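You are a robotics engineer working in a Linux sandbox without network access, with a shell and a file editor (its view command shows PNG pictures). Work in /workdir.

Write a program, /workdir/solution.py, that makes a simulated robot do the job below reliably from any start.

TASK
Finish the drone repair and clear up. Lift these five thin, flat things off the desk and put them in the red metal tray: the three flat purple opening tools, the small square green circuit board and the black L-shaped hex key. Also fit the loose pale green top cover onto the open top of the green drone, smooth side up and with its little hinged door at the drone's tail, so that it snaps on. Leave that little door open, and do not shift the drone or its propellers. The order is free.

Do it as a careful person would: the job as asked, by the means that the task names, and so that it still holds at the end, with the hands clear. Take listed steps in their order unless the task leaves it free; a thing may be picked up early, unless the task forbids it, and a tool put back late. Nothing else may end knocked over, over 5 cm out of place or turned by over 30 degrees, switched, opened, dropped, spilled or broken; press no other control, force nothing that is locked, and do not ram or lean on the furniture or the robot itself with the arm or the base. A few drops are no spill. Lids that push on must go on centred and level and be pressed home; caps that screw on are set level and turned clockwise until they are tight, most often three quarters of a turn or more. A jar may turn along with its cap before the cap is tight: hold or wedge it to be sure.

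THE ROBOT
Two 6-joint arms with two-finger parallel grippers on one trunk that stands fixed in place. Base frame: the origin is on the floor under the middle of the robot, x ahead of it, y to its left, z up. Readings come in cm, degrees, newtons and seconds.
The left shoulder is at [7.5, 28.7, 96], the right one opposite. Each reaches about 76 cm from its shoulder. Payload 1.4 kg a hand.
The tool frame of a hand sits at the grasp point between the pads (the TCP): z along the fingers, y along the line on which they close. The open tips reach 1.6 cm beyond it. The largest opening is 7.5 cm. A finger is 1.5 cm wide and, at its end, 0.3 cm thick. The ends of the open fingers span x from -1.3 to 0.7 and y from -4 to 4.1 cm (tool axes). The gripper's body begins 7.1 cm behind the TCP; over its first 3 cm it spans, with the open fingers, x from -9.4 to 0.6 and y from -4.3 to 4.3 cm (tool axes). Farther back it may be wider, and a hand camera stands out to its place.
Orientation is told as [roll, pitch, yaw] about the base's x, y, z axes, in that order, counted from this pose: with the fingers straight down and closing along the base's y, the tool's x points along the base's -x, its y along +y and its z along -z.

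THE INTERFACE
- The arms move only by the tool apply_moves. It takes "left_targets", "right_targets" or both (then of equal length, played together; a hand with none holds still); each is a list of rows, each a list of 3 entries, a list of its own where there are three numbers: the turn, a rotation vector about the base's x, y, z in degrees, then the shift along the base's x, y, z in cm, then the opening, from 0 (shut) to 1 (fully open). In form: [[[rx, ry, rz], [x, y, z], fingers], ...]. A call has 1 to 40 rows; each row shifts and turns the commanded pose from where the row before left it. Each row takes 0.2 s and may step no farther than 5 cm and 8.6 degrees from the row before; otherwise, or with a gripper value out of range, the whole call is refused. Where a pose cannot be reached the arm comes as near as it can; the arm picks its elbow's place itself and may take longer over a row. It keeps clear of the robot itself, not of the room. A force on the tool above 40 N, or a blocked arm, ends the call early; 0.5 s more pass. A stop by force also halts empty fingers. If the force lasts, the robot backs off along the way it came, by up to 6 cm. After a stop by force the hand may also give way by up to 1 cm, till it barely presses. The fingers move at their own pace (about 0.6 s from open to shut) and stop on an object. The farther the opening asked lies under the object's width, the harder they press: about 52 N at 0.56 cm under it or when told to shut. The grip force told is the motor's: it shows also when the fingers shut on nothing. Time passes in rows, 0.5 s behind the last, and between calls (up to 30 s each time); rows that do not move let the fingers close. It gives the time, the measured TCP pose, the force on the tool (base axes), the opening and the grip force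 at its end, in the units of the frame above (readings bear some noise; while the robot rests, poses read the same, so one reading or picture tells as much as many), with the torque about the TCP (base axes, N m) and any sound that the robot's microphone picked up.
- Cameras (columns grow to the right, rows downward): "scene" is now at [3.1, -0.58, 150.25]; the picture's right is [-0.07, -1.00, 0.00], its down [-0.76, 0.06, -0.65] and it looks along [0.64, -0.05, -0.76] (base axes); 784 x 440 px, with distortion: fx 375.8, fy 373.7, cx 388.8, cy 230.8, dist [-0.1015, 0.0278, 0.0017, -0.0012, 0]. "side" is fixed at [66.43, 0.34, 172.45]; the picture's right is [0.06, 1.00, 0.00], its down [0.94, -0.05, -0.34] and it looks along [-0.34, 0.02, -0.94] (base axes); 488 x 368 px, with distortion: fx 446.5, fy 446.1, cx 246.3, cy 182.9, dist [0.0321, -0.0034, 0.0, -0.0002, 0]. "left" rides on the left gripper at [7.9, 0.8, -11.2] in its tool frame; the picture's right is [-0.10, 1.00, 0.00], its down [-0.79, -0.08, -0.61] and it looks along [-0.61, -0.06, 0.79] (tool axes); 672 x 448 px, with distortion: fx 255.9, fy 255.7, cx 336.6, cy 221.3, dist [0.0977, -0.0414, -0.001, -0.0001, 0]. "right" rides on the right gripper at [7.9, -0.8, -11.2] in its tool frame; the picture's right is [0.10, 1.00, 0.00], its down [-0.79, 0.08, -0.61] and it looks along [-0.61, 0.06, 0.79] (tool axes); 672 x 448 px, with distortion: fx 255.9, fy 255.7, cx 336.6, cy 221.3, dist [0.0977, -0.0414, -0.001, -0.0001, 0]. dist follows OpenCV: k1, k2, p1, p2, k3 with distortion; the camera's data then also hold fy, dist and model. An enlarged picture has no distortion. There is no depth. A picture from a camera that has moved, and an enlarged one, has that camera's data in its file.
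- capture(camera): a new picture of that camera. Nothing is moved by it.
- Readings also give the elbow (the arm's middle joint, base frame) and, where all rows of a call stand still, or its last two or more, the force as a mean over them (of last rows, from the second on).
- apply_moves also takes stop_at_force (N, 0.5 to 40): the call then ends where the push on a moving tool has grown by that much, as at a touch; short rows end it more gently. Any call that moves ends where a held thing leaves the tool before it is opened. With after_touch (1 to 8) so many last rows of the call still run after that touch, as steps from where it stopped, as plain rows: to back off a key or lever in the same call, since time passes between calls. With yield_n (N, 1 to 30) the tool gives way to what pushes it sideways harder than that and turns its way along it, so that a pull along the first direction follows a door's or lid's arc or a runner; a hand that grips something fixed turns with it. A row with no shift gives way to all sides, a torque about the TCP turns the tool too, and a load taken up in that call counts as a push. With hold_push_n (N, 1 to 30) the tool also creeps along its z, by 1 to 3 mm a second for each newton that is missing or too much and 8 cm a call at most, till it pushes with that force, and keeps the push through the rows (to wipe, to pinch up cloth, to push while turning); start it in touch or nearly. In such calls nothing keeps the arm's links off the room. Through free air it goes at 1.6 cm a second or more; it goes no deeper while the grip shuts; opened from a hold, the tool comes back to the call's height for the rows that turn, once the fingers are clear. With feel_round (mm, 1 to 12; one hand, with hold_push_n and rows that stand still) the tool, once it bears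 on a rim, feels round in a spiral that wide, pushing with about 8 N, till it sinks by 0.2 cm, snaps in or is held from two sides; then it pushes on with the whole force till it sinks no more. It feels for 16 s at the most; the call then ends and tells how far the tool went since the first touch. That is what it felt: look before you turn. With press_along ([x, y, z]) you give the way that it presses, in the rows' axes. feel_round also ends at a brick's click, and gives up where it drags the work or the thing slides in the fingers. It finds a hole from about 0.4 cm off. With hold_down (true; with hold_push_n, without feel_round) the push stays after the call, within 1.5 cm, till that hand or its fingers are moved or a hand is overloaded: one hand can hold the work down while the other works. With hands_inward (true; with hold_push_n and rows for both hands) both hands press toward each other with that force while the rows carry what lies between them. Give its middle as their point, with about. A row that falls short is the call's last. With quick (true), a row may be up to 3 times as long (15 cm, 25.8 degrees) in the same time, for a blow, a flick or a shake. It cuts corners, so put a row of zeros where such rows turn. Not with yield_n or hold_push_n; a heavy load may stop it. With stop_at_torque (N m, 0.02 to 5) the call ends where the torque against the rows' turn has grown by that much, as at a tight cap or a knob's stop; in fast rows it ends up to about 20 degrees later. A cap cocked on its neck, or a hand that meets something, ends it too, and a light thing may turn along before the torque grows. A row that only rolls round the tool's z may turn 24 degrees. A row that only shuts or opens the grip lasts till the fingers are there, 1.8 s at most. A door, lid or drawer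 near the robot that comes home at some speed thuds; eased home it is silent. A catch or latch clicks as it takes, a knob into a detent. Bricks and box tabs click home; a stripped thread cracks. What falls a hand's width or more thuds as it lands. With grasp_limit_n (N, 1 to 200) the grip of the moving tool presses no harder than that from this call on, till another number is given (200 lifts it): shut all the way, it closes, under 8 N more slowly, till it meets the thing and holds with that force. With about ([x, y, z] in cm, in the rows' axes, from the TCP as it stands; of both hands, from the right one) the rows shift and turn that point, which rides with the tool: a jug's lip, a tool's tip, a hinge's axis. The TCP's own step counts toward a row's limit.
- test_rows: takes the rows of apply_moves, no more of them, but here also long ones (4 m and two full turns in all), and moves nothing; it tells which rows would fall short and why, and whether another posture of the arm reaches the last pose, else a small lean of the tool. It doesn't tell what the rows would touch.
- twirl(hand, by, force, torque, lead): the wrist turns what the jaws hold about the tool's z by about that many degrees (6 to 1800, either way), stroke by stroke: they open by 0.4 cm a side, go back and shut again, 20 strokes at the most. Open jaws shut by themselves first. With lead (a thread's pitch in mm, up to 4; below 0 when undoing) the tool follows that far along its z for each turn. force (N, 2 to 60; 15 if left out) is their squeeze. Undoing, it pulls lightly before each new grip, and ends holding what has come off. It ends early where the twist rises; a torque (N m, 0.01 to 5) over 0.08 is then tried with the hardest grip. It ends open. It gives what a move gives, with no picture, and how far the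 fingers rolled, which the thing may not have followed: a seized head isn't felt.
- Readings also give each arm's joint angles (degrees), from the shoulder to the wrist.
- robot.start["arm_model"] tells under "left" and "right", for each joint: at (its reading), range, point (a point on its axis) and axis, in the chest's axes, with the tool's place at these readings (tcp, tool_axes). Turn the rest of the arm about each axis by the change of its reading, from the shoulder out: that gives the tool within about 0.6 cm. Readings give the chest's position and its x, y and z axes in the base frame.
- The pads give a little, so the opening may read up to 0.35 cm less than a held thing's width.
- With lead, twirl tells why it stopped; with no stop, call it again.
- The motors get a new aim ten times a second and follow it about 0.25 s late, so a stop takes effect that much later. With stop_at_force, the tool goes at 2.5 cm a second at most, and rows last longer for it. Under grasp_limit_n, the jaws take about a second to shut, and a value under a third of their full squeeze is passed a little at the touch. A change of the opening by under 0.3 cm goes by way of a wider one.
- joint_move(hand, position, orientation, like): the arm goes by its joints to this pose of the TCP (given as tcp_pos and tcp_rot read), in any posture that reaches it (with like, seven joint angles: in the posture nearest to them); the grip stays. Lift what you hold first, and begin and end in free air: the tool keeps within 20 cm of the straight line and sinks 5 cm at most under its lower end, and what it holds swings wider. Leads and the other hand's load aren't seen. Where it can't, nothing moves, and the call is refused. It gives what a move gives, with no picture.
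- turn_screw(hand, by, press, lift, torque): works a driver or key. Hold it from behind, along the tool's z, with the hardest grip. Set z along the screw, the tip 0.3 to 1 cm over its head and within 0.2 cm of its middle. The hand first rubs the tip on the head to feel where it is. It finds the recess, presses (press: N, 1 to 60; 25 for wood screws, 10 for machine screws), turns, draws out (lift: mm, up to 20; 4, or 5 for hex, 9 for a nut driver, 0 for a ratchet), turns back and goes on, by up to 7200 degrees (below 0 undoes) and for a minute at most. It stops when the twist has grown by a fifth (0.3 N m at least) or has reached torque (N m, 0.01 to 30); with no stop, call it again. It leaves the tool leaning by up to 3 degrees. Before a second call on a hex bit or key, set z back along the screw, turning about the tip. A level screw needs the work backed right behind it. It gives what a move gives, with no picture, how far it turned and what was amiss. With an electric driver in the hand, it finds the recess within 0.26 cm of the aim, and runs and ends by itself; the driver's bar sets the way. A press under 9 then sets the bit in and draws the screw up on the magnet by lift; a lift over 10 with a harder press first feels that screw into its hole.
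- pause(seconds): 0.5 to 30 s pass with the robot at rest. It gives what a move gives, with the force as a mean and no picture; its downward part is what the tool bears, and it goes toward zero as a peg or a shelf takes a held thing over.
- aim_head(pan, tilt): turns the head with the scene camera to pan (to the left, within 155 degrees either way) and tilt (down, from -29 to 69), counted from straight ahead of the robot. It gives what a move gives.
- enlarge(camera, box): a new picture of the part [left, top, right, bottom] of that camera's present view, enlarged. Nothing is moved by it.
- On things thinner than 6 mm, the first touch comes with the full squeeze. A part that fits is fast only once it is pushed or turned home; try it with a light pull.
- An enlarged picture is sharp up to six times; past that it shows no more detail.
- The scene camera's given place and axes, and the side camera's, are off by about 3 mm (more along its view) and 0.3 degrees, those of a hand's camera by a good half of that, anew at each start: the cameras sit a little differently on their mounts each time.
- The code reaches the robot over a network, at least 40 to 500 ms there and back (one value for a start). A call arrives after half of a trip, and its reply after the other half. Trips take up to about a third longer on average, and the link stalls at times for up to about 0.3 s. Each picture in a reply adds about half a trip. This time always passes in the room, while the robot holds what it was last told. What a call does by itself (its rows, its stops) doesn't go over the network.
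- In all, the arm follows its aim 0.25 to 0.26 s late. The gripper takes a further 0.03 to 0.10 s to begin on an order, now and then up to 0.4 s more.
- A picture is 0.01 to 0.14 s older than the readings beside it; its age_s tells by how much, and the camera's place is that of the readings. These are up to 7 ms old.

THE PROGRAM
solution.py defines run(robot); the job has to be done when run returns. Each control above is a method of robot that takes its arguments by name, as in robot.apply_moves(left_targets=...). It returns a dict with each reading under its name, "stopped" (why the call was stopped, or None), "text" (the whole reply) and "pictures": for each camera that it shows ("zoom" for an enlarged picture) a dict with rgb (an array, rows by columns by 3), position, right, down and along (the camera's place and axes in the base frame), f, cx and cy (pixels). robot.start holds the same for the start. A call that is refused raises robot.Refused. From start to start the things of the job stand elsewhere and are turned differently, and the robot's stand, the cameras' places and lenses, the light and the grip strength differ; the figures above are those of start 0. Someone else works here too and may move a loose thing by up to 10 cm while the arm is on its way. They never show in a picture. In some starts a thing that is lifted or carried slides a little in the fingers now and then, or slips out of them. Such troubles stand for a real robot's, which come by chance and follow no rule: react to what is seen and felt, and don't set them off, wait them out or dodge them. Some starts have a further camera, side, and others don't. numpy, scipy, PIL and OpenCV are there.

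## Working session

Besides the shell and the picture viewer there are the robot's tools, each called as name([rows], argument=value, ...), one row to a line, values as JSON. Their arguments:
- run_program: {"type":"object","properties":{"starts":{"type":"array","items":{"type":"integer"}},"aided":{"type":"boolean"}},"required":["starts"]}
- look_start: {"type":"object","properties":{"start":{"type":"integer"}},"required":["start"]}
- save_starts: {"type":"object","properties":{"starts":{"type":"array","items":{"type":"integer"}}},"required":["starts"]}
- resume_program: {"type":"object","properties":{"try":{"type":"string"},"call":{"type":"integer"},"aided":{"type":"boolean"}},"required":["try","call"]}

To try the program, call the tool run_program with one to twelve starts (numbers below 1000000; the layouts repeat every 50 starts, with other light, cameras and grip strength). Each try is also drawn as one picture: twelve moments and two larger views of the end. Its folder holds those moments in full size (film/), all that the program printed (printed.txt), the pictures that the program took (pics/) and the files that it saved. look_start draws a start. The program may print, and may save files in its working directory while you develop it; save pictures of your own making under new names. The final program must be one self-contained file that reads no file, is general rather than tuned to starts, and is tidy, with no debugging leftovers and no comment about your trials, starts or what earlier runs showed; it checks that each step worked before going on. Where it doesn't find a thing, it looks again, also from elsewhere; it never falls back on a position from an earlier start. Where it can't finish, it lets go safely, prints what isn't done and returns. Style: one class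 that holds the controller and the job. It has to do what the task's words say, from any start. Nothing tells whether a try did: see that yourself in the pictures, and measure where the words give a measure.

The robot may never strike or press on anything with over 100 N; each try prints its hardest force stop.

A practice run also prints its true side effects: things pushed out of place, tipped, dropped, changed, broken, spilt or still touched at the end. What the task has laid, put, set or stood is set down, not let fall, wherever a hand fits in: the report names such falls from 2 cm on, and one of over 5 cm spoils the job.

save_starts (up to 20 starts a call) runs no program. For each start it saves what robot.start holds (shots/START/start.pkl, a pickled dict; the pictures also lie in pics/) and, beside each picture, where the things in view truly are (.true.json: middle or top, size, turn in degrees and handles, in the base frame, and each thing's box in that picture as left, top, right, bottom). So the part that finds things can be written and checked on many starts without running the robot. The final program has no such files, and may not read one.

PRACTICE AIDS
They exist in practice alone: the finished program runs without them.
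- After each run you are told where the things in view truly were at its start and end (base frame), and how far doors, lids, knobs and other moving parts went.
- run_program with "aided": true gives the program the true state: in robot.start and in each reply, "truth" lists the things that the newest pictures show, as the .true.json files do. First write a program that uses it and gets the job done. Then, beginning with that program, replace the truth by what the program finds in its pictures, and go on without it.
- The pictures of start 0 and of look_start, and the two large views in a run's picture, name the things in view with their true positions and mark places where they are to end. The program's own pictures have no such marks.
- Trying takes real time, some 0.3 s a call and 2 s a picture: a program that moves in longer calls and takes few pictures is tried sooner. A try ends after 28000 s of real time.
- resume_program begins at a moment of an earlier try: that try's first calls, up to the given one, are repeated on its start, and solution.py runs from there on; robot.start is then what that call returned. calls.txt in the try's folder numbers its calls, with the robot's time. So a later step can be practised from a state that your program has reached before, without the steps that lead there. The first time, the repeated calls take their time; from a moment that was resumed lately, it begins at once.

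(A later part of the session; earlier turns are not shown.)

```bash
cd /workdir; cat src/a_head.py src/b_cam.py src/c_shapes.py
```

```text
"""Fit the top cover on the drone and clear five flat things from the desk into the red tray.

The head camera maps the desk. The hands find their true pose on that map by the
grain of the wood, which makes up for the error in the joints' readings.
Lengths are in cm, angles in degrees, and poses are 4 x 4 matrices.
"""
import re
from itertools import chain, product
from types import SimpleNamespace

import cv2
import numpy as np
from scipy.ndimage import gaussian_filter1d
from scipy.optimize import least_squares, minimize
from scipy.spatial.transform import Rotation

DESK = 75.0                                   # height of the desk
MAP_CORNER = np.array([74.0, 58.0])           # far left corner of the map
MAP_SHAPE = (1000, 2320)
MAP_CELL = 0.05
WOOD = np.array([140.0, 115.0, 85.0])         # the colour that the desk is balanced to
DOWN = np.diag([-1.0, 1.0, -1.0])             # tool axes with the fingers straight down


def changed(record, **fields):
    return SimpleNamespace(**{**vars(record), **fields})


# ---------------------------------------------------------------- poses

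def pose(position=(0, 0, 0), turn=np.eye(3)):
    matrix = np.eye(4)
    matrix[:3, :3], matrix[:3, 3] = turn, position
    return matrix


def euler(axes, angles):
    return Rotation.from_euler(axes, angles, degrees=True).as_matrix()


def flat_pose(x, y, yaw, z=DESK):
    return pose((x, y, z), euler("z", yaw))


def apply(matrix, points):
    return np.asarray(points, float) @ matrix[:3, :3].T + matrix[:3, 3]


def inverse(matrix):
    return pose(-matrix[:3, :3].T @ matrix[:3, 3], matrix[:3, :3].T)


def turn_vector(turn):
    return Rotation.from_matrix(turn).as_rotvec(degrees=True)


def yaw_of(matrix):
    return np.degrees(np.arctan2(matrix[1, 0], matrix[0, 0]))


def wrap(angle, period=360):
    return (angle + period / 2) % period - period / 2


def nudged(matrix, step):
    """The pose shifted by step[:3] and turned by step[3:] about its own origin."""
    turn = Rotation.from_rotvec(step[3:], degrees=True).as_matrix()
    return pose(matrix[:3, 3] + step[:3], turn @ matrix[:3, :3])


def raised(matrix, height):
    return pose((0, 0, height)) @ matrix


def difference(goal, now):
    """The step that nudged() needs to get from now to goal."""
    return np.r_[goal[:3, 3] - now[:3, 3], turn_vector(goal[:3, :3] @ now[:3, :3].T)]


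def distance(goal, now):
    """How far apart two poses are, ten degrees counting as a cm."""
    return np.linalg.norm(difference(goal, now) * [1, 1, 1, 0.1, 0.1, 0.1])


# ---------------------------------------------------------------- cameras

def make_view(picture):
    axes = Rotation.from_matrix(np.array([picture["right"], picture["down"], picture["along"]]).T)
    lens = np.array([[picture["f"], 0, picture["cx"]],
                     [0, picture.get("fy", picture["f"]), picture["cy"]], [0, 0, 1.0]])
    return SimpleNamespace(rgb=np.asarray(picture["rgb"], np.float32), lens=lens, hidden=None, on_red=False,
                           pose=pose(picture["position"], axes.as_matrix()),
                           dist=np.array(picture.get("dist", np.zeros(5)), float))


def project(view, points):
    local = apply(inverse(view.pose), points)
    depth = np.maximum(local[..., 2], 1e-3)
    x, y = local[..., 0] / depth, local[..., 1] / depth
    k1, k2, p1, p2 = view.dist[:4]
    r2 = np.minimum(x * x + y * y, 2.6)
    radial = 1 + k1 * r2 + k2 * r2 * r2
    x, y = (x * radial + 2 * p1 * x * y + p2 * (r2 + 2 * x * x),
            y * radial + p1 * (r2 + 2 * y * y) + 2 * p2 * x * y)
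    return np.stack([view.lens[0, 0] * x + view.lens[0, 2], view.lens[1, 1] * y + view.lens[1, 2]], -1)


def sight_lines(view, pixels):
    flat = cv2.undistortPoints(np.asarray(pixels, float).reshape(-1, 1, 2), view.lens, view.dist)
    return np.c_[flat.reshape(-1, 2), np.ones(len(flat))]


def on_plane(camera, lines, height=DESK):
    rays = lines @ camera[:3, :3].T
    return camera[:3, 3] + rays * ((height - camera[2, 3]) / rays[:, 2])[:, None]


def to_world(view, pixels, height=DESK):
    return on_plane(view.pose, sight_lines(view, pixels), height)


def top_view(views, corner, shape, cell, height=DESK):
    """Views from one place, redrawn as one that looks straight down; far is up and left is left."""
    eye = views[0].pose[:3, 3]
    focal = (eye[2] - height) / cell
    lens = np.array([[focal, 0, (corner[1] - eye[1]) / cell], [0, focal, (corner[0] - eye[0]) / cell], [0, 0, 1]])
    rows, columns = np.meshgrid(np.arange(1.5, shape[0], 4), np.arange(1.5, shape[1], 4), indexing="ij")
    grid = np.stack([corner[0] - cell * rows, corner[1] - cell * columns, np.full_like(rows, height)], -1)
    total, weights = np.zeros((*shape, 3), np.float32), np.zeros(shape, np.float32)
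    for view in views:
        source = cv2.resize(project(view, grid).astype(np.float32), shape[::-1])
        u, v = source[..., 0], source[..., 1]
        high, wide = view.rgb.shape[:2]
        weight = np.clip(np.minimum(np.minimum(u, wide - 2 - u), np.minimum(v, high - 2 - v)) - 1, 0, 40) ** 2
        if view.hidden is not None:
            weight *= cv2.remap(view.hidden, source, None, cv2.INTER_NEAREST) == 0
        total += cv2.remap(view.rgb, source, None, cv2.INTER_CUBIC) * weight[..., None]
        weights += weight
    rgb = np.maximum(total / np.maximum(weights, 1e-6)[..., None], 0)
    return SimpleNamespace(rgb=rgb, seen=weights > 0, lens=lens, dist=np.zeros(5), cell=cell, hidden=None,
                           on_red=False, pose=pose(eye, [[0, -1, 0], [-1, 0, 0], [0, 0, -1]]))


def patch(views, centre, radius, cell, height=DESK):
    size = 4 * round(radius / cell / 2)
    return top_view(views, np.asarray(centre[:2]) + size * cell / 2, (size, size), cell, height)


def sample(image, pixels):
    pixels = np.asarray(pixels, np.float32)
    values = cv2.remap(image, pixels.reshape(len(pixels), -1, 2), None, cv2.INTER_LINEAR, borderValue=np.nan)
    return values.reshape(pixels.shape[:-1] + image.shape[2:])


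def hiding(view, solids):
    """A copy of the view in which convex solids, given by points, are blanked out."""
    hidden = np.zeros(view.rgb.shape[:2], np.uint8) if view.hidden is None else view.hidden.copy()
    for solid in solids:
        pixels = project(view, solid).clip(-9000, 9000).round().astype(np.int32)
        cv2.fillConvexPoly(hidden, cv2.convexHull(pixels), 1)
    return changed(view, hidden=hidden)


def grain(rgb):
    grey = np.log(cv2.cvtColor(rgb, cv2.COLOR_RGB2GRAY) + 8)
    return np.clip(cv2.GaussianBlur(grey, (0, 0), 1.0) - cv2.GaussianBlur(grey, (0, 0), 4), -0.1, 0.1)


def match_grain(view, chart, search, stride, half=24):
    """Pairs of pixels in the view and places on the desk that show the same grain."""
    ahead = to_world(view, [[view.lens[0, 2], view.lens[1, 2] * 0.7]])[0]
    top = patch([view], ahead, 18, MAP_CELL)
    texture = grain(top.rgb)
    offset = np.round(project(chart, to_world(top, [[0, 0]]))[0]).astype(int)
    here, there = [], []
    for row in range(half + 4, len(texture) - half - 4, stride):
        for column in range(half + 4, len(texture) - half - 4, stride):
            box = np.s_[row - half:row + half, column - half:column + half]
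            u, v = offset + (column, row) - half - search
            reach = 2 * (half + search)
            window = chart.grain[max(v, 0):max(v + reach, 0), max(u, 0):max(u + reach, 0)]
            if not top.seen[box].all() or min(window.shape) < 2 * half + 4:
                continue
            score = cv2.matchTemplate(window, texture[box], cv2.TM_CCOEFF_NORMED)
            _, best, _, (i, j) = cv2.minMaxLoc(score)
            if best > 0.3 and 0 < j < score.shape[0] - 1 and 0 < i < score.shape[1] - 1:
                sides = np.array([[score[j, i - 1], score[j - 1, i]], [score[j, i + 1], score[j + 1, i]]])
                fine = 0.5 * (sides[0] - sides[1]) / (sides.sum(0) - 2 * best - 1e-9)
                u, v = max(u, 0) + i + half, max(v, 0) + j + half
                if chart.bare[v, u]:
                    there.append(fine + (u, v))
                    here.append((column, row))
    if len(here) < 8:
        return np.zeros((0, 2)), np.zeros((0, 3))
    return project(view, to_world(top, here)), to_world(chart, there)


def locate(view, chart, stride, searches=((60, 0.15), (6, 0.05))):
    """The view's true pose and the gain that matches its colours to the map, or None."""
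    guess, view = view.pose, changed(view)
    for search, tolerance in searches:
        pixels, places = match_grain(view, chart, search, stride)
        good = np.zeros(0, bool)
        if len(pixels):
            lines = sight_lines(view, pixels)
            good = cv2.findHomography(lines[:, :2], places[:, :2], cv2.RANSAC, tolerance, maxIters=5000)[1].ravel() > 0
        if good.sum() < 14:
            return None
        start = view.pose
        fit = least_squares(lambda step: (on_plane(nudged(start, step), lines[good]) - places[good])[:, :2].ravel(),
                            np.zeros(6), loss="soft_l1", f_scale=0.02)
        view.pose = nudged(start, fit.x)
    if fit.fun.std() > 0.04 or np.linalg.norm(difference(view.pose, guess)[3:]) > 10:
        return None
    ratio = sample(chart.rgb, project(chart, places[good])) / (sample(view.rgb, pixels[good]) + 1)
    return view.pose, np.nanmedian(ratio, axis=0).astype(np.float32)


def make_chart(views):
    chart = top_view(views, MAP_CORNER, MAP_SHAPE, MAP_CELL)
    chart.rgb *= (WOOD / np.median(chart.rgb[340:660:4, ::4].reshape(-1, 3), axis=0)).astype(np.float32)
    chart.grain = grain(chart.rgb)
    chart.bare = cv2.blur(np.float32(colours(chart.rgb)["wood"]), (48, 48)) > 0.5
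    chart.hidden = cv2.dilate(np.uint8(~chart.seen), np.ones((5, 5)))
    return chart


# ---------------------------------------------------------------- shapes
# The drone and its cover are described with x toward the nose, y to the left and z above the desk.

DRONE_RIM = [
    [(-6.01, -3.26, 2.7), (-4.48, -3.34, 2.8), (-3.47, -2.32, 3.11), (0.42, -2.35, 3.12)],
    [(2.9, -3.14, 3.36), (4.14, -2.99, 3.51), (5.37, -2.84, 3.51), (6.05, -2.47, 3.5), (6.71, -1.8, 3.55),
     (6.81, -1.14, 3.54), (6.9, 1.0, 3.55), (6.67, 1.94, 3.58), (6.04, 2.64, 3.57), (5.47, 2.96, 3.57),
     (4.18, 3.16, 3.48), (2.93, 3.33, 3.33)],
    [(0.39, 2.6, 3.11), (-1.37, 2.31, 3.11), (-3.38, 2.27, 3.11), (-4.44, 3.33, 2.83), (-5.78, 3.24, 2.74)],
    [(-5.46, 1.92, 3.29), (-5.51, -1.78, 3.31)]]
DRONE_ARMS = [[(2.1, 3.3, 3.1), (4.2, 8.4, 3.5)], [(2.1, -3.3, 3.1), (4.2, -8.4, 3.5)],
              [(-4.7, 3.9, 1.6), (-8.4, 8.8, 1.7)], [(-4.5, -3.9, 1.6), (-8.2, -8.9, 1.7)]]
DRONE_MOTORS = [[(4.35, 8.8, 4.7), (4.4, 9.0, 0.3)], [(4.35, -8.8, 4.7), (4.4, -9.0, 0.3)],
                [(-8.57, 8.95, 2.6), (-8.57, 8.95, 1.7)], [(-8.32, -9.17, 2.6), (-8.32, -9.17, 1.7)]]
DRONE_BLADES = [[(4.5, 9.2, 5.1), (1.5, 4.8, 5.0)], [(4.7, 8.3, 5.3), (1.1, 4.1, 5.2)],
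                [(4.3, -8.6, 5.2), (9.3, -8.0, 5.1)], [(4.9, -9.3, 5.2), (4.8, -14.5, 5.1)],
                [(-8.0, 9.2, 3.1), (-7.6, 3.7, 3.0)], [(-8.7, 8.6, 3.1), (-10.7, 3.9, 3.1)],
                [(-8.4, -9.0, 3.1), (-3.0, -9.6, 3.0)], [(-8.0, -9.9, 3.1), (-9.2, -15.0, 3.0)]]
COVER_EDGE = [
    [(-5.79, -2.05, 0.48), (-4.85, -3.42, 0.1), (-3.74, -3.44, 0.1), (-2.53, -2.34, 0.27), (-1.32, -2.34, 0.21),
     (-0.33, -2.53, 0.2), (0.76, -3.56, 0.14), (2.56, -3.47, 0.06), (4.2, -3.06, 0.12), (5.79, -2.19, 0.25),
     (6.26, -1.0, 0.33), (6.24, 0.69, 0.4), (6.05, 2.3, 0.42), (4.97, 3.15, 0.4), (2.6, 3.48, 0.37),
     (0.8, 3.5, 0.42), (-0.18, 2.54, 0.37)],
    [(-0.01, 3.17, 0.45), (-2.43, 3.23, 0.48), (-3.74, 4.51, 0.49), (-5.25, 4.4, 0.46)]]
COVER_DOOR = [[(-6.01, 2.38, 1.48), (-6.59, 2.55, 1.53), (-8.41, 2.51, 1.67), (-8.65, 2.35, 1.62),
               (-8.49, -1.6, 1.54), (-8.36, -2.11, 1.45), (-6.57, -1.91, 1.38), (-6.13, -1.82, 1.36)]]
COVER_FROM_TAIL = [                           # its silhouette as seen from low behind
    [(-5.75, -2.14, 0.47), (-4.84, -3.45, 0.1), (-3.29, -3.22, 0.6), (-1.47, -2.28, 0.63), (-0.47, -2.48, 0.3),
     (0.83, -3.59, 0.14), (3.17, -3.28, 0.38), (4.96, -2.66, 0.59), (5.73, -1.42, 1.04), (6.28, 1.61, 0.97),
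     (5.66, 2.91, 0.74), (4.06, 3.24, 0.52), (2.38, 3.48, 0.37), (0.9, 3.54, 0.42), (0.28, 3.08, 0.44)],
    [(-0.15, 3.16, 0.44), (-2.3, 3.24, 0.44), (-3.51, 4.53, 0.53), (-5.15, 4.45, 0.43)],
    [(-7.66, 2.53, 1.53), (-8.24, 2.62, 1.59), (-8.59, 2.3, 1.33), (-8.62, 0.15, 1.29), (-8.45, -1.89, 1.24),
     (-8.12, -2.08, 1.51), (-6.69, -1.93, 1.4)]]
TRAY_HALF = np.array([6.15, 4.94])            # to the middle of the rim
TRAY_HEIGHT = 3.35
TRAY_FLOOR = 0.2
TRAY_RIM = [[(a * x, a * y, TRAY_HEIGHT) for x, y in side] for a in (1, -1)
            for side in (((TRAY_HALF[0], -4), (TRAY_HALF[0], 4)), ((5.2, TRAY_HALF[1]), (-5.2, TRAY_HALF[1])))]


def trace(lines, step=0.25):
    """Points along polylines, and the direction of the line at each."""
    points, directions = [], []
    for line in lines:
        line = np.array(line, float)
        for start, span in zip(line, np.diff(line, axis=0)):
            length = np.linalg.norm(span)
            count = max(1, round(length / step))
            points += [start + span * (i + 0.5) / count for i in range(count)]
            directions += [span / length] * count
    return np.array(points), np.array(directions)


def slab(xs, ys, zs, step=0.5):
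    """Points that fill a box."""
    axes = [np.linspace(low, high, 1 + int(np.ceil((high - low) / step))) for low, high in (xs, ys, zs)]
    return np.stack(np.meshgrid(*axes, indexing="ij"), -1).reshape(-1, 3)


def colours(rgb, on_red=False):
    """Masks of the colours that matter, in a picture balanced to the wood. The tray dims them."""
    r, g, b = np.moveaxis(np.log(cv2.GaussianBlur(rgb, (0, 0), 1.0).clip(0) + 5), -1, 0)
    dark = (np.maximum(r, g) < 4.0) & (g - r > -0.4)
    thin = cv2.morphologyEx(b - r, cv2.MORPH_TOPHAT, np.ones((11, 11), np.uint8))
    return {"steel": (thin > 0.1) & (g < 4.5) & (g - r > -0.7) & (b - g < 0.1),
            "pale": (g - r > 0.02) & (g - r < 0.24) & (b - g < -0.1) & (g > 4.0),
            "green": (g - r > -0.03) & (b - g < -0.02) & (on_red | (g > 3.5)),
            "purple": (r - g > 0.13) & (b - g > 0.1 * (r - g)) & (r > (3.2 if on_red else 3.5)),
            "red": (g - r < -0.55) & (b - g < 0.08) & (r > 3.4),
            "blue": (b - r > 0.3) & (g > r),
            "wood": (np.abs(g - r + 0.2) < 0.1) & (np.abs(b - g + 0.3) < 0.12) & (r > 4.2),
            "grey": dark | (np.abs(g - r) < 0.17) & (np.abs(b - g) < 0.19),
            "dark": dark}


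def greenness(rgb):
    return rgb[..., 1] - 0.82 * rgb[..., 0]


def whiteness(rgb):
    return 0.5 * np.ascontiguousarray(rgb[..., 2])


def best_match(top, layers, yaws, radius):
    """The flat pose at which points agree best with colour masks; layers are (colour, points, weight)."""
    height = top.pose[2, 3] - top.lens[0, 0] * top.cell
    half = int(radius / top.cell)
    best = (-np.inf, None)
    for yaw in yaws:
        kernels = {colour: np.zeros((2 * half + 1, 2 * half + 1), np.float32) for colour, _, _ in layers}
        for colour, points, weight in layers:
            cells = np.round(half - (points @ euler("z", yaw).T)[:, :2] / top.cell).astype(int)
            np.add.at(kernels[colour], (cells[:, 0], cells[:, 1]), weight / len(cells))
        score = sum(cv2.filter2D(top.masks[colour], -1, kernel, borderType=cv2.BORDER_CONSTANT)
                    for colour, kernel in kernels.items())
        _, value, _, pixel = cv2.minMaxLoc(score)
        if value > best[0]:
            best = (value, flat_pose(*to_world(top, [pixel], height)[0, :2], yaw))
    return best


def colour_masks(view, centre, radius, height, shrink=3):
    """Soft colour masks of a part of the desk as seen from above, in cells of shrink mm."""
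    fine = patch([view], centre, radius, 0.1, DESK + height)
    seen = cv2.erode(np.uint8(fine.seen), np.ones((3, 3), np.uint8)) > 0
    masks = {colour: cv2.GaussianBlur((mask & seen).astype(np.float32), (0, 0), 0.55 * shrink + 0.3)
             for colour, mask in dict(colours(fine.rgb, view.on_red), seen=seen).items()}
    return SimpleNamespace(lens=fine.lens / [[shrink], [shrink], [1]], dist=fine.dist, pose=fine.pose, cell=0.1 * shrink,
                           masks={colour: mask[::shrink, ::shrink].copy() for colour, mask in masks.items()})


def better(*fits):
    """Of pairs of a pose and its score, the best."""
    return max(fits, key=lambda fit: fit[1])


def find_line(view, image, points, directions, reach, ridge):
    """Where a ridge or a falling edge crosses each point's normal: pixel, normal in 1/cm, strength."""
    pixels = project(view, points)
    along = project(view, points + 0.05 * directions) - pixels
    along /= np.linalg.norm(along, axis=1, keepdims=True) + 1e-9
    normal = np.c_[-along[:, 1], along[:, 0]]
    scale = view.lens[0, 0] / apply(inverse(view.pose), points)[:, 2:]
    steps = np.arange(-reach - 0.1, reach + 0.105, 0.01)
    across = pixels[:, None] + (normal * scale)[:, None] * steps[:, None]
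    profile = np.mean([sample(image, across + (side * along * scale)[:, None]) for side in (-0.06, 0, 0.06)], 0)
    if ridge:
        response = -40 * gaussian_filter1d(profile, 4, order=2, mode="nearest")
    else:
        response = -7.5 * gaussian_filter1d(profile, 3, order=1, mode="nearest")
    response = np.nan_to_num(response)[:, 10:-10]
    peak, strength = response.argmax(1), response.max(1)
    strength[(peak == 0) | (peak == response.shape[1] - 1) | np.isnan(profile).any(1)] = 0
    return pixels + normal * scale * steps[10:-10][peak, None], normal / scale, strength


def fit_lines(views, lines, feature, ridge, guess, stiffness, reaches=(0.5, 0.3, 0.15, 0.1), all_round=True):
    """Fit the pose of polylines to the views. Also gives the share of them that the pictures bear out."""
    model, model_directions = trace(lines)
    images = [feature(view.rgb) if view.hidden is None else np.where(view.hidden, np.float32("nan"), feature(view.rgb))
              for view in views]
    step = np.zeros(6)
    for reach in reaches:
        now = nudged(guess, step)
        points, directions = apply(now, model), model_directions @ now[:3, :3].T
        found, expected = [], 0
        for view, image in zip(views, images):
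            pixels, normals, strength = find_line(view, image, points, directions, reach, ridge)
            sight = view.pose[:3, 3] - points
            facing = np.sum(np.cross(directions, now[:3, 2]) * sight, 1) / np.linalg.norm(sight, axis=1)
            shown = (all_round | (facing > -0.35)) & ~np.isnan(sample(image, project(view, points)))
            use = shown & (strength > 3)
            found.append((view, model[use], pixels[use], normals[use]))
            expected += shown.sum()

        def misses(trial):
            moved = nudged(guess, trial)
            return np.concatenate([np.sum((project(view, apply(moved, part)) - pixels) * normals, 1)
                                   for view, part, pixels, normals in found])

        def cost(trial):
            soft = max(0.025, reach / 5)
            miss = misses(trial) / soft
            return np.r_[soft * np.sign(miss) * np.sqrt(np.log1p(miss ** 2)), trial * stiffness]

        step = least_squares(cost, step, max_nfev=15).x
    return nudged(guess, step), np.sum(np.abs(misses(step)) < 0.06) / max(expected, 40)


ON_DESK = np.array([0.01, 0.01, 2, 0.3, 0.3, 0.002])       # stiffness of a fit, per cm and per degree
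NEARLY_LEVEL = np.array([0.01, 0.01, 0.1, 0.02, 0.02, 0.002])


def fit_drone(views, guess, stiffness=ON_DESK, **more):
    return fit_lines(views, DRONE_RIM, greenness, True, guess, stiffness, **more)


def fit_cover(views, guess, stiffness=ON_DESK, **more):
    ahead, side, up = apply(inverse(guess), views[0].pose[:3, 3])
    from_tail = -ahead > max(1.3 * up, 3 * abs(side))
    lines = COVER_FROM_TAIL if from_tail else COVER_EDGE + COVER_DOOR
    return fit_lines(views, lines, greenness, False, guess, stiffness, all_round=from_tail, **more)


def find_drone(view, centre, radius):
    top = colour_masks(view, centre, radius, 3.0)
    inside = slab((-4.5, 5.5), (-1.5, 1.5), (0, 0))
    beside = np.r_[slab((-2.5, 0), (4.5, 7), (0, 0)), slab((-2.5, 0), (-7, -4.5), (0, 0)), slab((9, 10), (-3, 3), (0, 0))]
    layers = [("pale", trace(DRONE_RIM + DRONE_ARMS)[0], 1), ("pale", np.r_[inside, beside], -1),
              ("dark", inside, 0.4)]
    guess = best_match(top, layers, range(0, 360, 4), 13)[1]
    return better(*[fit_drone([view], guess @ flat_pose(0, 0, yaw, 0)) for yaw in (0, -3, 3, 180)])


def arms_shown(view, drone):
    """The share of the drone's arms in view that are seen where its pose puts them."""
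    pixels = project(view, apply(drone, trace(DRONE_ARMS, 0.1)[0]))
    pale = sample(np.where(view.hidden, np.float32("nan"), np.float32(colours(view.rgb)["green"])), pixels)
    return np.nansum(pale) / max(np.isfinite(pale).sum(), 30)


def find_cover(view, centre, radius, height=0.0):
    top = colour_masks(view, centre, radius, height + 0.5)
    points, directions = trace(COVER_EDGE + COVER_DOOR)
    outward = np.cross(directions, (0, 0, 1))
    layers = [("pale", np.r_[points - 0.4 * outward, slab((-7, 5), (-1.5, 1.5), (0, 0))], 1),
              ("pale", points + 0.6 * outward, -1)]
    score, guess = best_match(top, layers, range(0, 360, 5), 11)
    found, share = fit_cover([view], raised(guess, height))
    return found, share * (score > 0.5)


def fit_tray(view, guess):
    return fit_lines([view], TRAY_RIM, whiteness, True, guess, ON_DESK, (0.9, 0.5, 0.2, 0.1))


def find_tray(view, centre, radius):
    top = colour_masks(view, centre, radius, TRAY_HEIGHT)
    rim = trace(TRAY_RIM)[0]
    layers = [("red", np.r_[rim * 0.88, slab((-5, 5), (-4, 4), (0, 0), 1.0)], 1), ("red", rim, -0.6),
              ("red", rim * 1.6, -0.3)]
    score, guess = best_match(top, layers, range(0, 180, 4), 13)
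    found, share = fit_tray(view, guess)
    if share < 0.8:                                        # shadows along its walls can pass for the rim
        found, share = better(*[fit_tray(view, pose((x, y, 0)) @ guess) for x in (-2.4, -1.2, 0, 1.2, 2.4) for y in (-1.2, 0, 1.2)])
    return found, share * (score > 0.3)
```

```bash
cd /workdir; cat src/d_things.py src/e_arm.py; cat sv.py dev.py xdbg.py mk.sh
```

```text
# ---------------------------------------------------------------- the flat things
# Each has a colour, the outline of that colour, any further part, how skewed a pinch it bears,
# places to pinch it (x, y, the direction square to the pinch, the width there) and places to slide it by.

def flat_thing(colour, height, outline, pinches, touches, skew=0, blade=(), rolls=False, sure=0.75):
    corners = np.array(outline, np.float32)
    grid = slab((-6, 6), (-4, 4), (0, 0), 0.1)
    depth = np.array([cv2.pointPolygonTest(corners, (float(x), float(y)), True) for x, y, _ in grid])
    steel = slab(*blade, (0, 0), 0.3) if blade else np.zeros((0, 3))
    return SimpleNamespace(colour=colour, height=height, pinches=pinches, touches=touches, skew=skew, blade=steel, rolls=rolls, sure=sure,
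                           inside=grid[(depth > 0.04) & (depth < 0.55)][::3], around=grid[np.abs(depth + 0.35) < 0.1][::3],
                           body=np.r_[trace([np.c_[np.r_[corners, corners[:1]], np.zeros(len(corners) + 1)]], 0.5)[0],
                                      np.c_[corners, np.zeros(len(corners))], grid[depth > 0.6][::53], steel[::2]])


THINGS = {
    "hex key": flat_thing("steel", 0.5, [(4.75, 3.35), (4.25, 3.35), (4.25, 0.7), (3.8, 0.25), (-4.75, 0.25), (-4.75, -0.25),
                                   (4.05, -0.25), (4.75, 0.45)],
                          [(1.0, 0, 0, 0.5), (-0.4, 0, 0, 0.5), (2.0, 0, 0, 0.5)], [(1.0, 0), (-1.5, 0), (2.5, 0)], skew=9, sure=0.66),
    "wedge": flat_thing("purple", 0.4, [(4.25, 0.27), (-1.8, 0.82), (-3.0, 0.75), (-4.27, 0.43), (-4.15, -1.02), (4.3, -0.27)],
                        [(-2.5, 0, 0, 1.65), (-2.0, 0, 0, 1.65), (-2.9, -0.05, 0, 1.65)], [(-2.0, 0), (0, 0), (2.0, 0)], skew=3),
    "pry tool": flat_thing("purple", 0.4, [(4.35, 0), (3.7, 0.38), (-3.7, 0.38), (-4.35, 0), (-3.7, -0.38), (3.7, -0.38)],
                           [(0, 0, 0, 0.75), (1.3, 0, 0, 0.75), (-1.3, 0, 0, 0.75)], [(0, 0)], rolls=True),
    "case opener": flat_thing("purple", 0.4, [(3.2, 1.07), (-0.85, 1.07), (-0.85, -1.07), (3.55, -1.07)],
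                              [(0.6, 0, 0, 2.15), (1.6, 0, 0, 2.15)], [(0.6, 0), (2.0, 0)], skew=3, blade=((-3.6, -1.0), (-0.6, 0.6))),
    "board": flat_thing("green", 0.3, [(2.4, 2.2), (-2.4, 2.2), (-2.4, -2.2), (2.4, -2.2)],
                        [(0, 0, 0, 4.4), (0, 0, 90, 4.8)], [(0, 0)]),
}
THINGS["cover"] = SimpleNamespace(colour="pale", sure=0.55, height=1.3, skew=0, pinches=[(-1.52, 0.4, 0, 5.4)], touches=[(-1.5, 0.4)], rolls=False,
                                  body=np.r_[trace(COVER_EDGE + COVER_DOOR, 0.5)[0], slab((-6, 5), (-1.5, 1.5), (1, 1), 0.8)])
OVER = pose(turn=np.diag([1.0, -1.0, -1.0]))               # turns a flat thing on its back


def on_desk(place):
    return place[2, 3] < DESK + 1.5


def laid_flat(place, height):
    return flat_pose(*place[:2, 3], yaw_of(place), height) @ (OVER if place[2, 2] < 0 else np.eye(4))


def thing_layers(name):
    thing = THINGS[name]
    layers = [(thing.colour, thing.inside, 1.0), (thing.colour, thing.around, -1.0)]
    if len(thing.blade):
        return [(colour, points, 0.85 * weight) for colour, points, weight in layers] + [("grey", thing.blade, 0.15)]
    if name == "hex key":                                  # its short arm tells it from tweezers and cables
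        return [(colour, points[part], 0.5 * weight) for colour, points, weight in layers
                for part in (points[:, 1] > 0.8, points[:, 1] <= 0.8)]
    return layers


def fit_thing(name, view, guess, visible=0.3):
    """Refine the pose of a thing. Also gives how well it matches (1 at best), if such a share is visible."""
    if name == "cover":
        return fit_cover([view], guess, NEARLY_LEVEL)
    height = guess[2, 3] - DESK + 0.3
    top, layers = colour_masks(view, guess[:3, 3], 8, height, 1), thing_layers(name)

    def placed(step):
        return nudged(guess, np.r_[step[:2], 0, 0, 0, 10 * step[2]])

    def misfit(step):
        total = weights = 0
        for colour, points, weight in layers:
            pixels = project(top, apply(raised(placed(step), 0.3), points))
            total += weight * np.nan_to_num(sample(top.masks[colour], pixels)).mean()
            weights += abs(weight) * np.nan_to_num(sample(top.masks["seen"], pixels)).mean() / 2
        return -total / max(weights, visible) + 0.01 * np.sum(step ** 2)

    fit = minimize(misfit, np.zeros(3), method="Nelder-Mead",
                   options={"initial_simplex": np.r_[np.zeros((1, 3)), 0.25 * np.eye(3)], "xatol": 0.01})
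    return placed(fit.x), -fit.fun


def find_thing(name, view, centre, radius, height=0.0):
    """Search for a thing; a flat one may lie either way up."""
    if name == "cover":
        return find_cover(view, centre, radius, height)
    top = colour_masks(view, centre, radius, height + 0.3, 2)
    symmetric = name in ("board", "pry tool")
    fits = []
    for side in (np.eye(4),) if symmetric else (np.eye(4), OVER):
        layers = [(colour, apply(side, points), weight) for colour, points, weight in thing_layers(name)]
        guess = best_match(top, layers, range(0, 180 if symmetric else 360, 6), 6.5)[1]
        fits.append(fit_thing(name, view, raised(guess, height) @ side, 0.8))
    return better(*fits)


# ---------------------------------------------------------------- arms

LEAST_BEND = 40                                            # of the elbow; a straighter arm is unsteady


def make_arm(start, hand):
    model, chest = start["arm_model"][hand], np.array(start["chest position"])
    axes = np.array(model["axis"], float)
    used = np.linalg.norm(axes, axis=1) > 0.5
    tool = Rotation.from_matrix(np.array(model["tool_axes"]).T).as_matrix()
    ranges = np.array(model["range"], float)[used]
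    ranges[2, 0] = LEAST_BEND
    return SimpleNamespace(used=used, at=np.array(model["at"])[used], range=ranges,
                           points=np.array(model["point"])[used] + chest, tool=pose(model["tcp"] + chest, tool),
                           axes=axes[used] / np.linalg.norm(axes[used], axis=1, keepdims=True))


def forward(arm, joints):
    """Tool poses for rows of joint angles, and each joint's axis and a point on it."""
    joints = np.atleast_2d(joints)
    frame, axes, points = np.tile(np.eye(4), (len(joints), 1, 1)), [], []
    for angles, at, axis, point in zip(joints.T, arm.at, arm.axes, arm.points):
        axes.append(frame[:, :3, :3] @ axis)
        points.append(frame[:, :3, :3] @ point + frame[:, :3, 3])
        link = np.tile(np.eye(4), (len(joints), 1, 1))
        link[:, :3, :3] = Rotation.from_rotvec((angles - at)[:, None] * axis, degrees=True).as_matrix()
        link[:, :3, 3] = point - link[:, :3, :3] @ point
        frame = frame @ link
    return frame @ arm.tool, np.stack(axes, 1), np.stack(points, 1)


def solve(arm, goals, near=None, margin=3.0, lever=20):
    """Joint angles for tool poses, and which of them are within reach. Turns count as arcs of the lever."""
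    goals = np.reshape(goals, (-1, 4, 4))
    low, high = (arm.range + (margin, -margin)).T
    if near is None:
        bearing = np.degrees(np.arctan2(goals[:, 1, 3] - arm.points[0, 1], goals[:, 0, 3] - arm.points[0, 0]))
        yaw = np.degrees(np.arctan2(-goals[:, 0, 1], goals[:, 1, 1]))
        joints = np.tile([0, 45, 75, 50, 90, 0.0], (len(goals), 1))
        joints[:, 0] = arm.axes[0, 2] * bearing
        joints[:, 5] = np.clip(-arm.axes[0, 2] * wrap(yaw - bearing), -110, 110)
    else:
        joints = near + np.zeros((len(goals), 6))
    misses, busy = np.full(len(goals), np.inf), np.arange(len(goals))
    for count in range(30):
        tools, axes, points = forward(arm, joints[busy])
        turn = Rotation.from_matrix(goals[busy, :3, :3] @ tools[:, :3, :3].transpose(0, 2, 1)).as_rotvec()
        error = np.c_[goals[busy, :3, 3] - tools[:, :3, 3], lever * turn]
        rates = np.concatenate([np.cross(axes, tools[:, None, :3, 3] - points), lever * axes], 2)
        for _ in range(2):                                 # the second time without joints that stand at a stop
            step = np.linalg.solve(rates @ rates.transpose(0, 2, 1) + np.eye(6), rates @ error[..., None])[..., 0]
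            rates[np.where(step > 0, joints[busy] >= high, joints[busy] <= low)] = 0
        joints[busy] = np.clip(joints[busy] + np.degrees(step).clip(-20, 20), low, high)
        miss = np.linalg.norm(error, axis=1)
        gaining = (miss > 0.003) & ((count < 6) | (miss < 0.97 * misses[busy]))
        misses[busy] = miss
        busy = busy[gaining]
        if not len(busy):
            break
    return joints, misses < 0.05


def calibrated(arm, sightings):
    """The arm with its joints' zeros set to fit pairs of read angles and true tool poses."""
    joints = np.array([angles for angles, _ in sightings])
    truth = np.array([tool for _, tool in sightings])

    def misses(offsets):
        tools = forward(arm, joints + offsets)[0]
        turns = turn_vector(truth[:, :3, :3] @ tools[:, :3, :3].transpose(0, 2, 1))
        return np.r_[(truth - tools)[:, :3, 3].ravel(), 0.3 * turns.ravel(), 0.2 * offsets]

    return changed(arm, at=arm.at - least_squares(misses, np.zeros(6)).x)


def route(arm, start, goal, pace):
    """Joint angles that take the tool along a straight line at about so many cm a row, leaning it if need be."""
    end = solve(arm, goal, margin=0.5)[0][0]
    first = forward(arm, start)[0][0]
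    step = difference(goal, first)
    count = int(np.ceil(max(np.linalg.norm(step[:3]) / pace, np.abs(end - start).max() / 6))) + 1
    shares = np.sin(np.r_[0.3, 1:count + 1][:, None] / count * np.pi / 2) ** (2 if pace > 2 else 1)
    joints = start + shares * (end - start)
    tools = forward(arm, joints)[0]
    tools[:, :3, 3] = first[:3, 3] + shares * step[:3]
    joints = solve(arm, tools, joints, 0.5, 6)[0]
    if np.linalg.norm((forward(arm, joints)[0] - tools)[:, :3, 3], axis=1).max() > 1:
        raise RuntimeError("the way leads out of the arm's reach")
    return joints
from dev import *
import sys
def lv(f):
    v=pickle.load(open(f,'rb')); v.rgb=v.rgb.astype(np.float32); v.on_red=False; return v
if __name__=='__main__':
    ims=[]
    for f in sys.argv[3:]:
        im=bgr(lv(f)); cv2.putText(im,os.path.basename(f),(3,14),0,0.5,(0,255,255)); ims.append(im)
    mont(ims,int(sys.argv[1]),'tmp/m.png',float(sys.argv[2]))
import glob,pickle,os,time
for f in sorted(glob.glob('/workdir/src/[a-f]_*.py')): exec(compile(open(f).read(),f,'exec'))
from m import mont
def ldv(f):
    r=pickle.load(open(f,'rb')); v=make_view(list(r['pictures'].values())[-1]); v.state=r.get('state'); return v
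def chart_of(d):
    c=make_chart([ldv(f) for f in sorted(glob.glob(d+'/map_*.pkl'))]); return c
def truth_of(d): return pickle.load(open(d+'/truth.pkl','rb'))
def bgr(v): return np.ascontiguousarray(np.clip(v.rgb if hasattr(v,'rgb') else v,0,255).astype(np.uint8)[...,::-1])
def dots(im,v,P,col=(0,0,255),k=1):
    for u in project(v,P):
        if np.abs(u).max()<5000: cv2.circle(im,(int((u[0]+.5)*k*16-8),int((u[1]+.5)*k*16-8)),16,col,-1,cv2.LINE_AA,4)
    return im
np.set_printoptions(precision=2,suppress=True,linewidth=170)


import pickle, time
np.set_printoptions(precision=2,suppress=True,linewidth=170)
def pp(T): return ' '.join('%.2f'%x for x in T[:3,3])+' | '+' '.join('%.1f'%x for x in Rotation.from_matrix(T[:3,:3]).as_euler('xyz',degrees=True))
def tp(T):
    a=Rotation.from_matrix(T[:3,:3]@DOWN).as_euler('ZYX',degrees=True); return ' '.join('%.2f'%x for x in apply(T,(0,0,TIP)))+' h%.0f t%.0f s%.0f'%(a[0],-a[1],a[2])
def fmt(x):
    if isinstance(x,np.ndarray) and x.shape==(4,4): return '['+pp(x)+']'
    if isinstance(x,SimpleNamespace):
        if x.shift is not None: return 'SLIDE '+tp(x.tool)+' by '+str(x.shift)
        if not hasattr(x,'end'): return tp(x.tool)
        return '%s op%.1f cost %.1f/%.1f -> %s'%(tp(x.tool),x.opening,x.cost,x.total,tp(x.end))
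    if isinstance(x,(float,np.floating)): return '%.2f'%x
    return str(x)
class X(DroneRepair):
    n=0
    def save(s,name,v):
        w=SimpleNamespace(**{k:x for k,x in vars(v).items() if k!='grain'}); w.rgb=v.rgb.clip(0,255).astype(np.uint8); pickle.dump(w,open(name+'.v','wb'))
    def note(s,*a):
        with open('log.txt','a') as f: print('%4.0f L%02d'%(s.state['t'],s.n),*[fmt(x) for x in a],file=f)
    def survey(s):
        super().survey(); s.save('chart%02d'%s.n,s.chart)
    def look(s,h):
        before=s.tool(h); s.n+=1
        v=super().look(h); v.tool=s.tool(h); v.joints=s.joints(h); v.before=before; v.held=s.held and dict(vars(s.held)); v.tray=s.tray; v.drone=s.drone; v.loose=dict(s.loose); v.width=s.width(h); v.hand=h
        s.save('l%02d'%s.n,v); return v
    def send(s,h,*a,**k):
        try: super().send(h,*a,**k)
        finally:
            if s.state.get('heard') or s.state['stopped']: s.note('EVENT',s.state.get('heard'),s.state['stopped'],tp(s.tool(h)))
def run(robot):
    t=time.process_time(); s=X(robot); s.run(); print('snapped',s.snapped,'t',s.state['t'],'cpu %.0f'%(time.process_time()-t))
def _drag(s,h,shift):
    a=s.tool(h); d=DroneRepair.drag(s,h,shift); s.note('drag',shift,d,tp(a),'->',tp(s.tool(h)),'lag',s.lag[h]); return d
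X.drag=_drag
cd /workdir; (cat src/[a-g]_*.py; [ -n "$1" ] && cat $1) > solution.py; python3 -m py_compile solution.py
```

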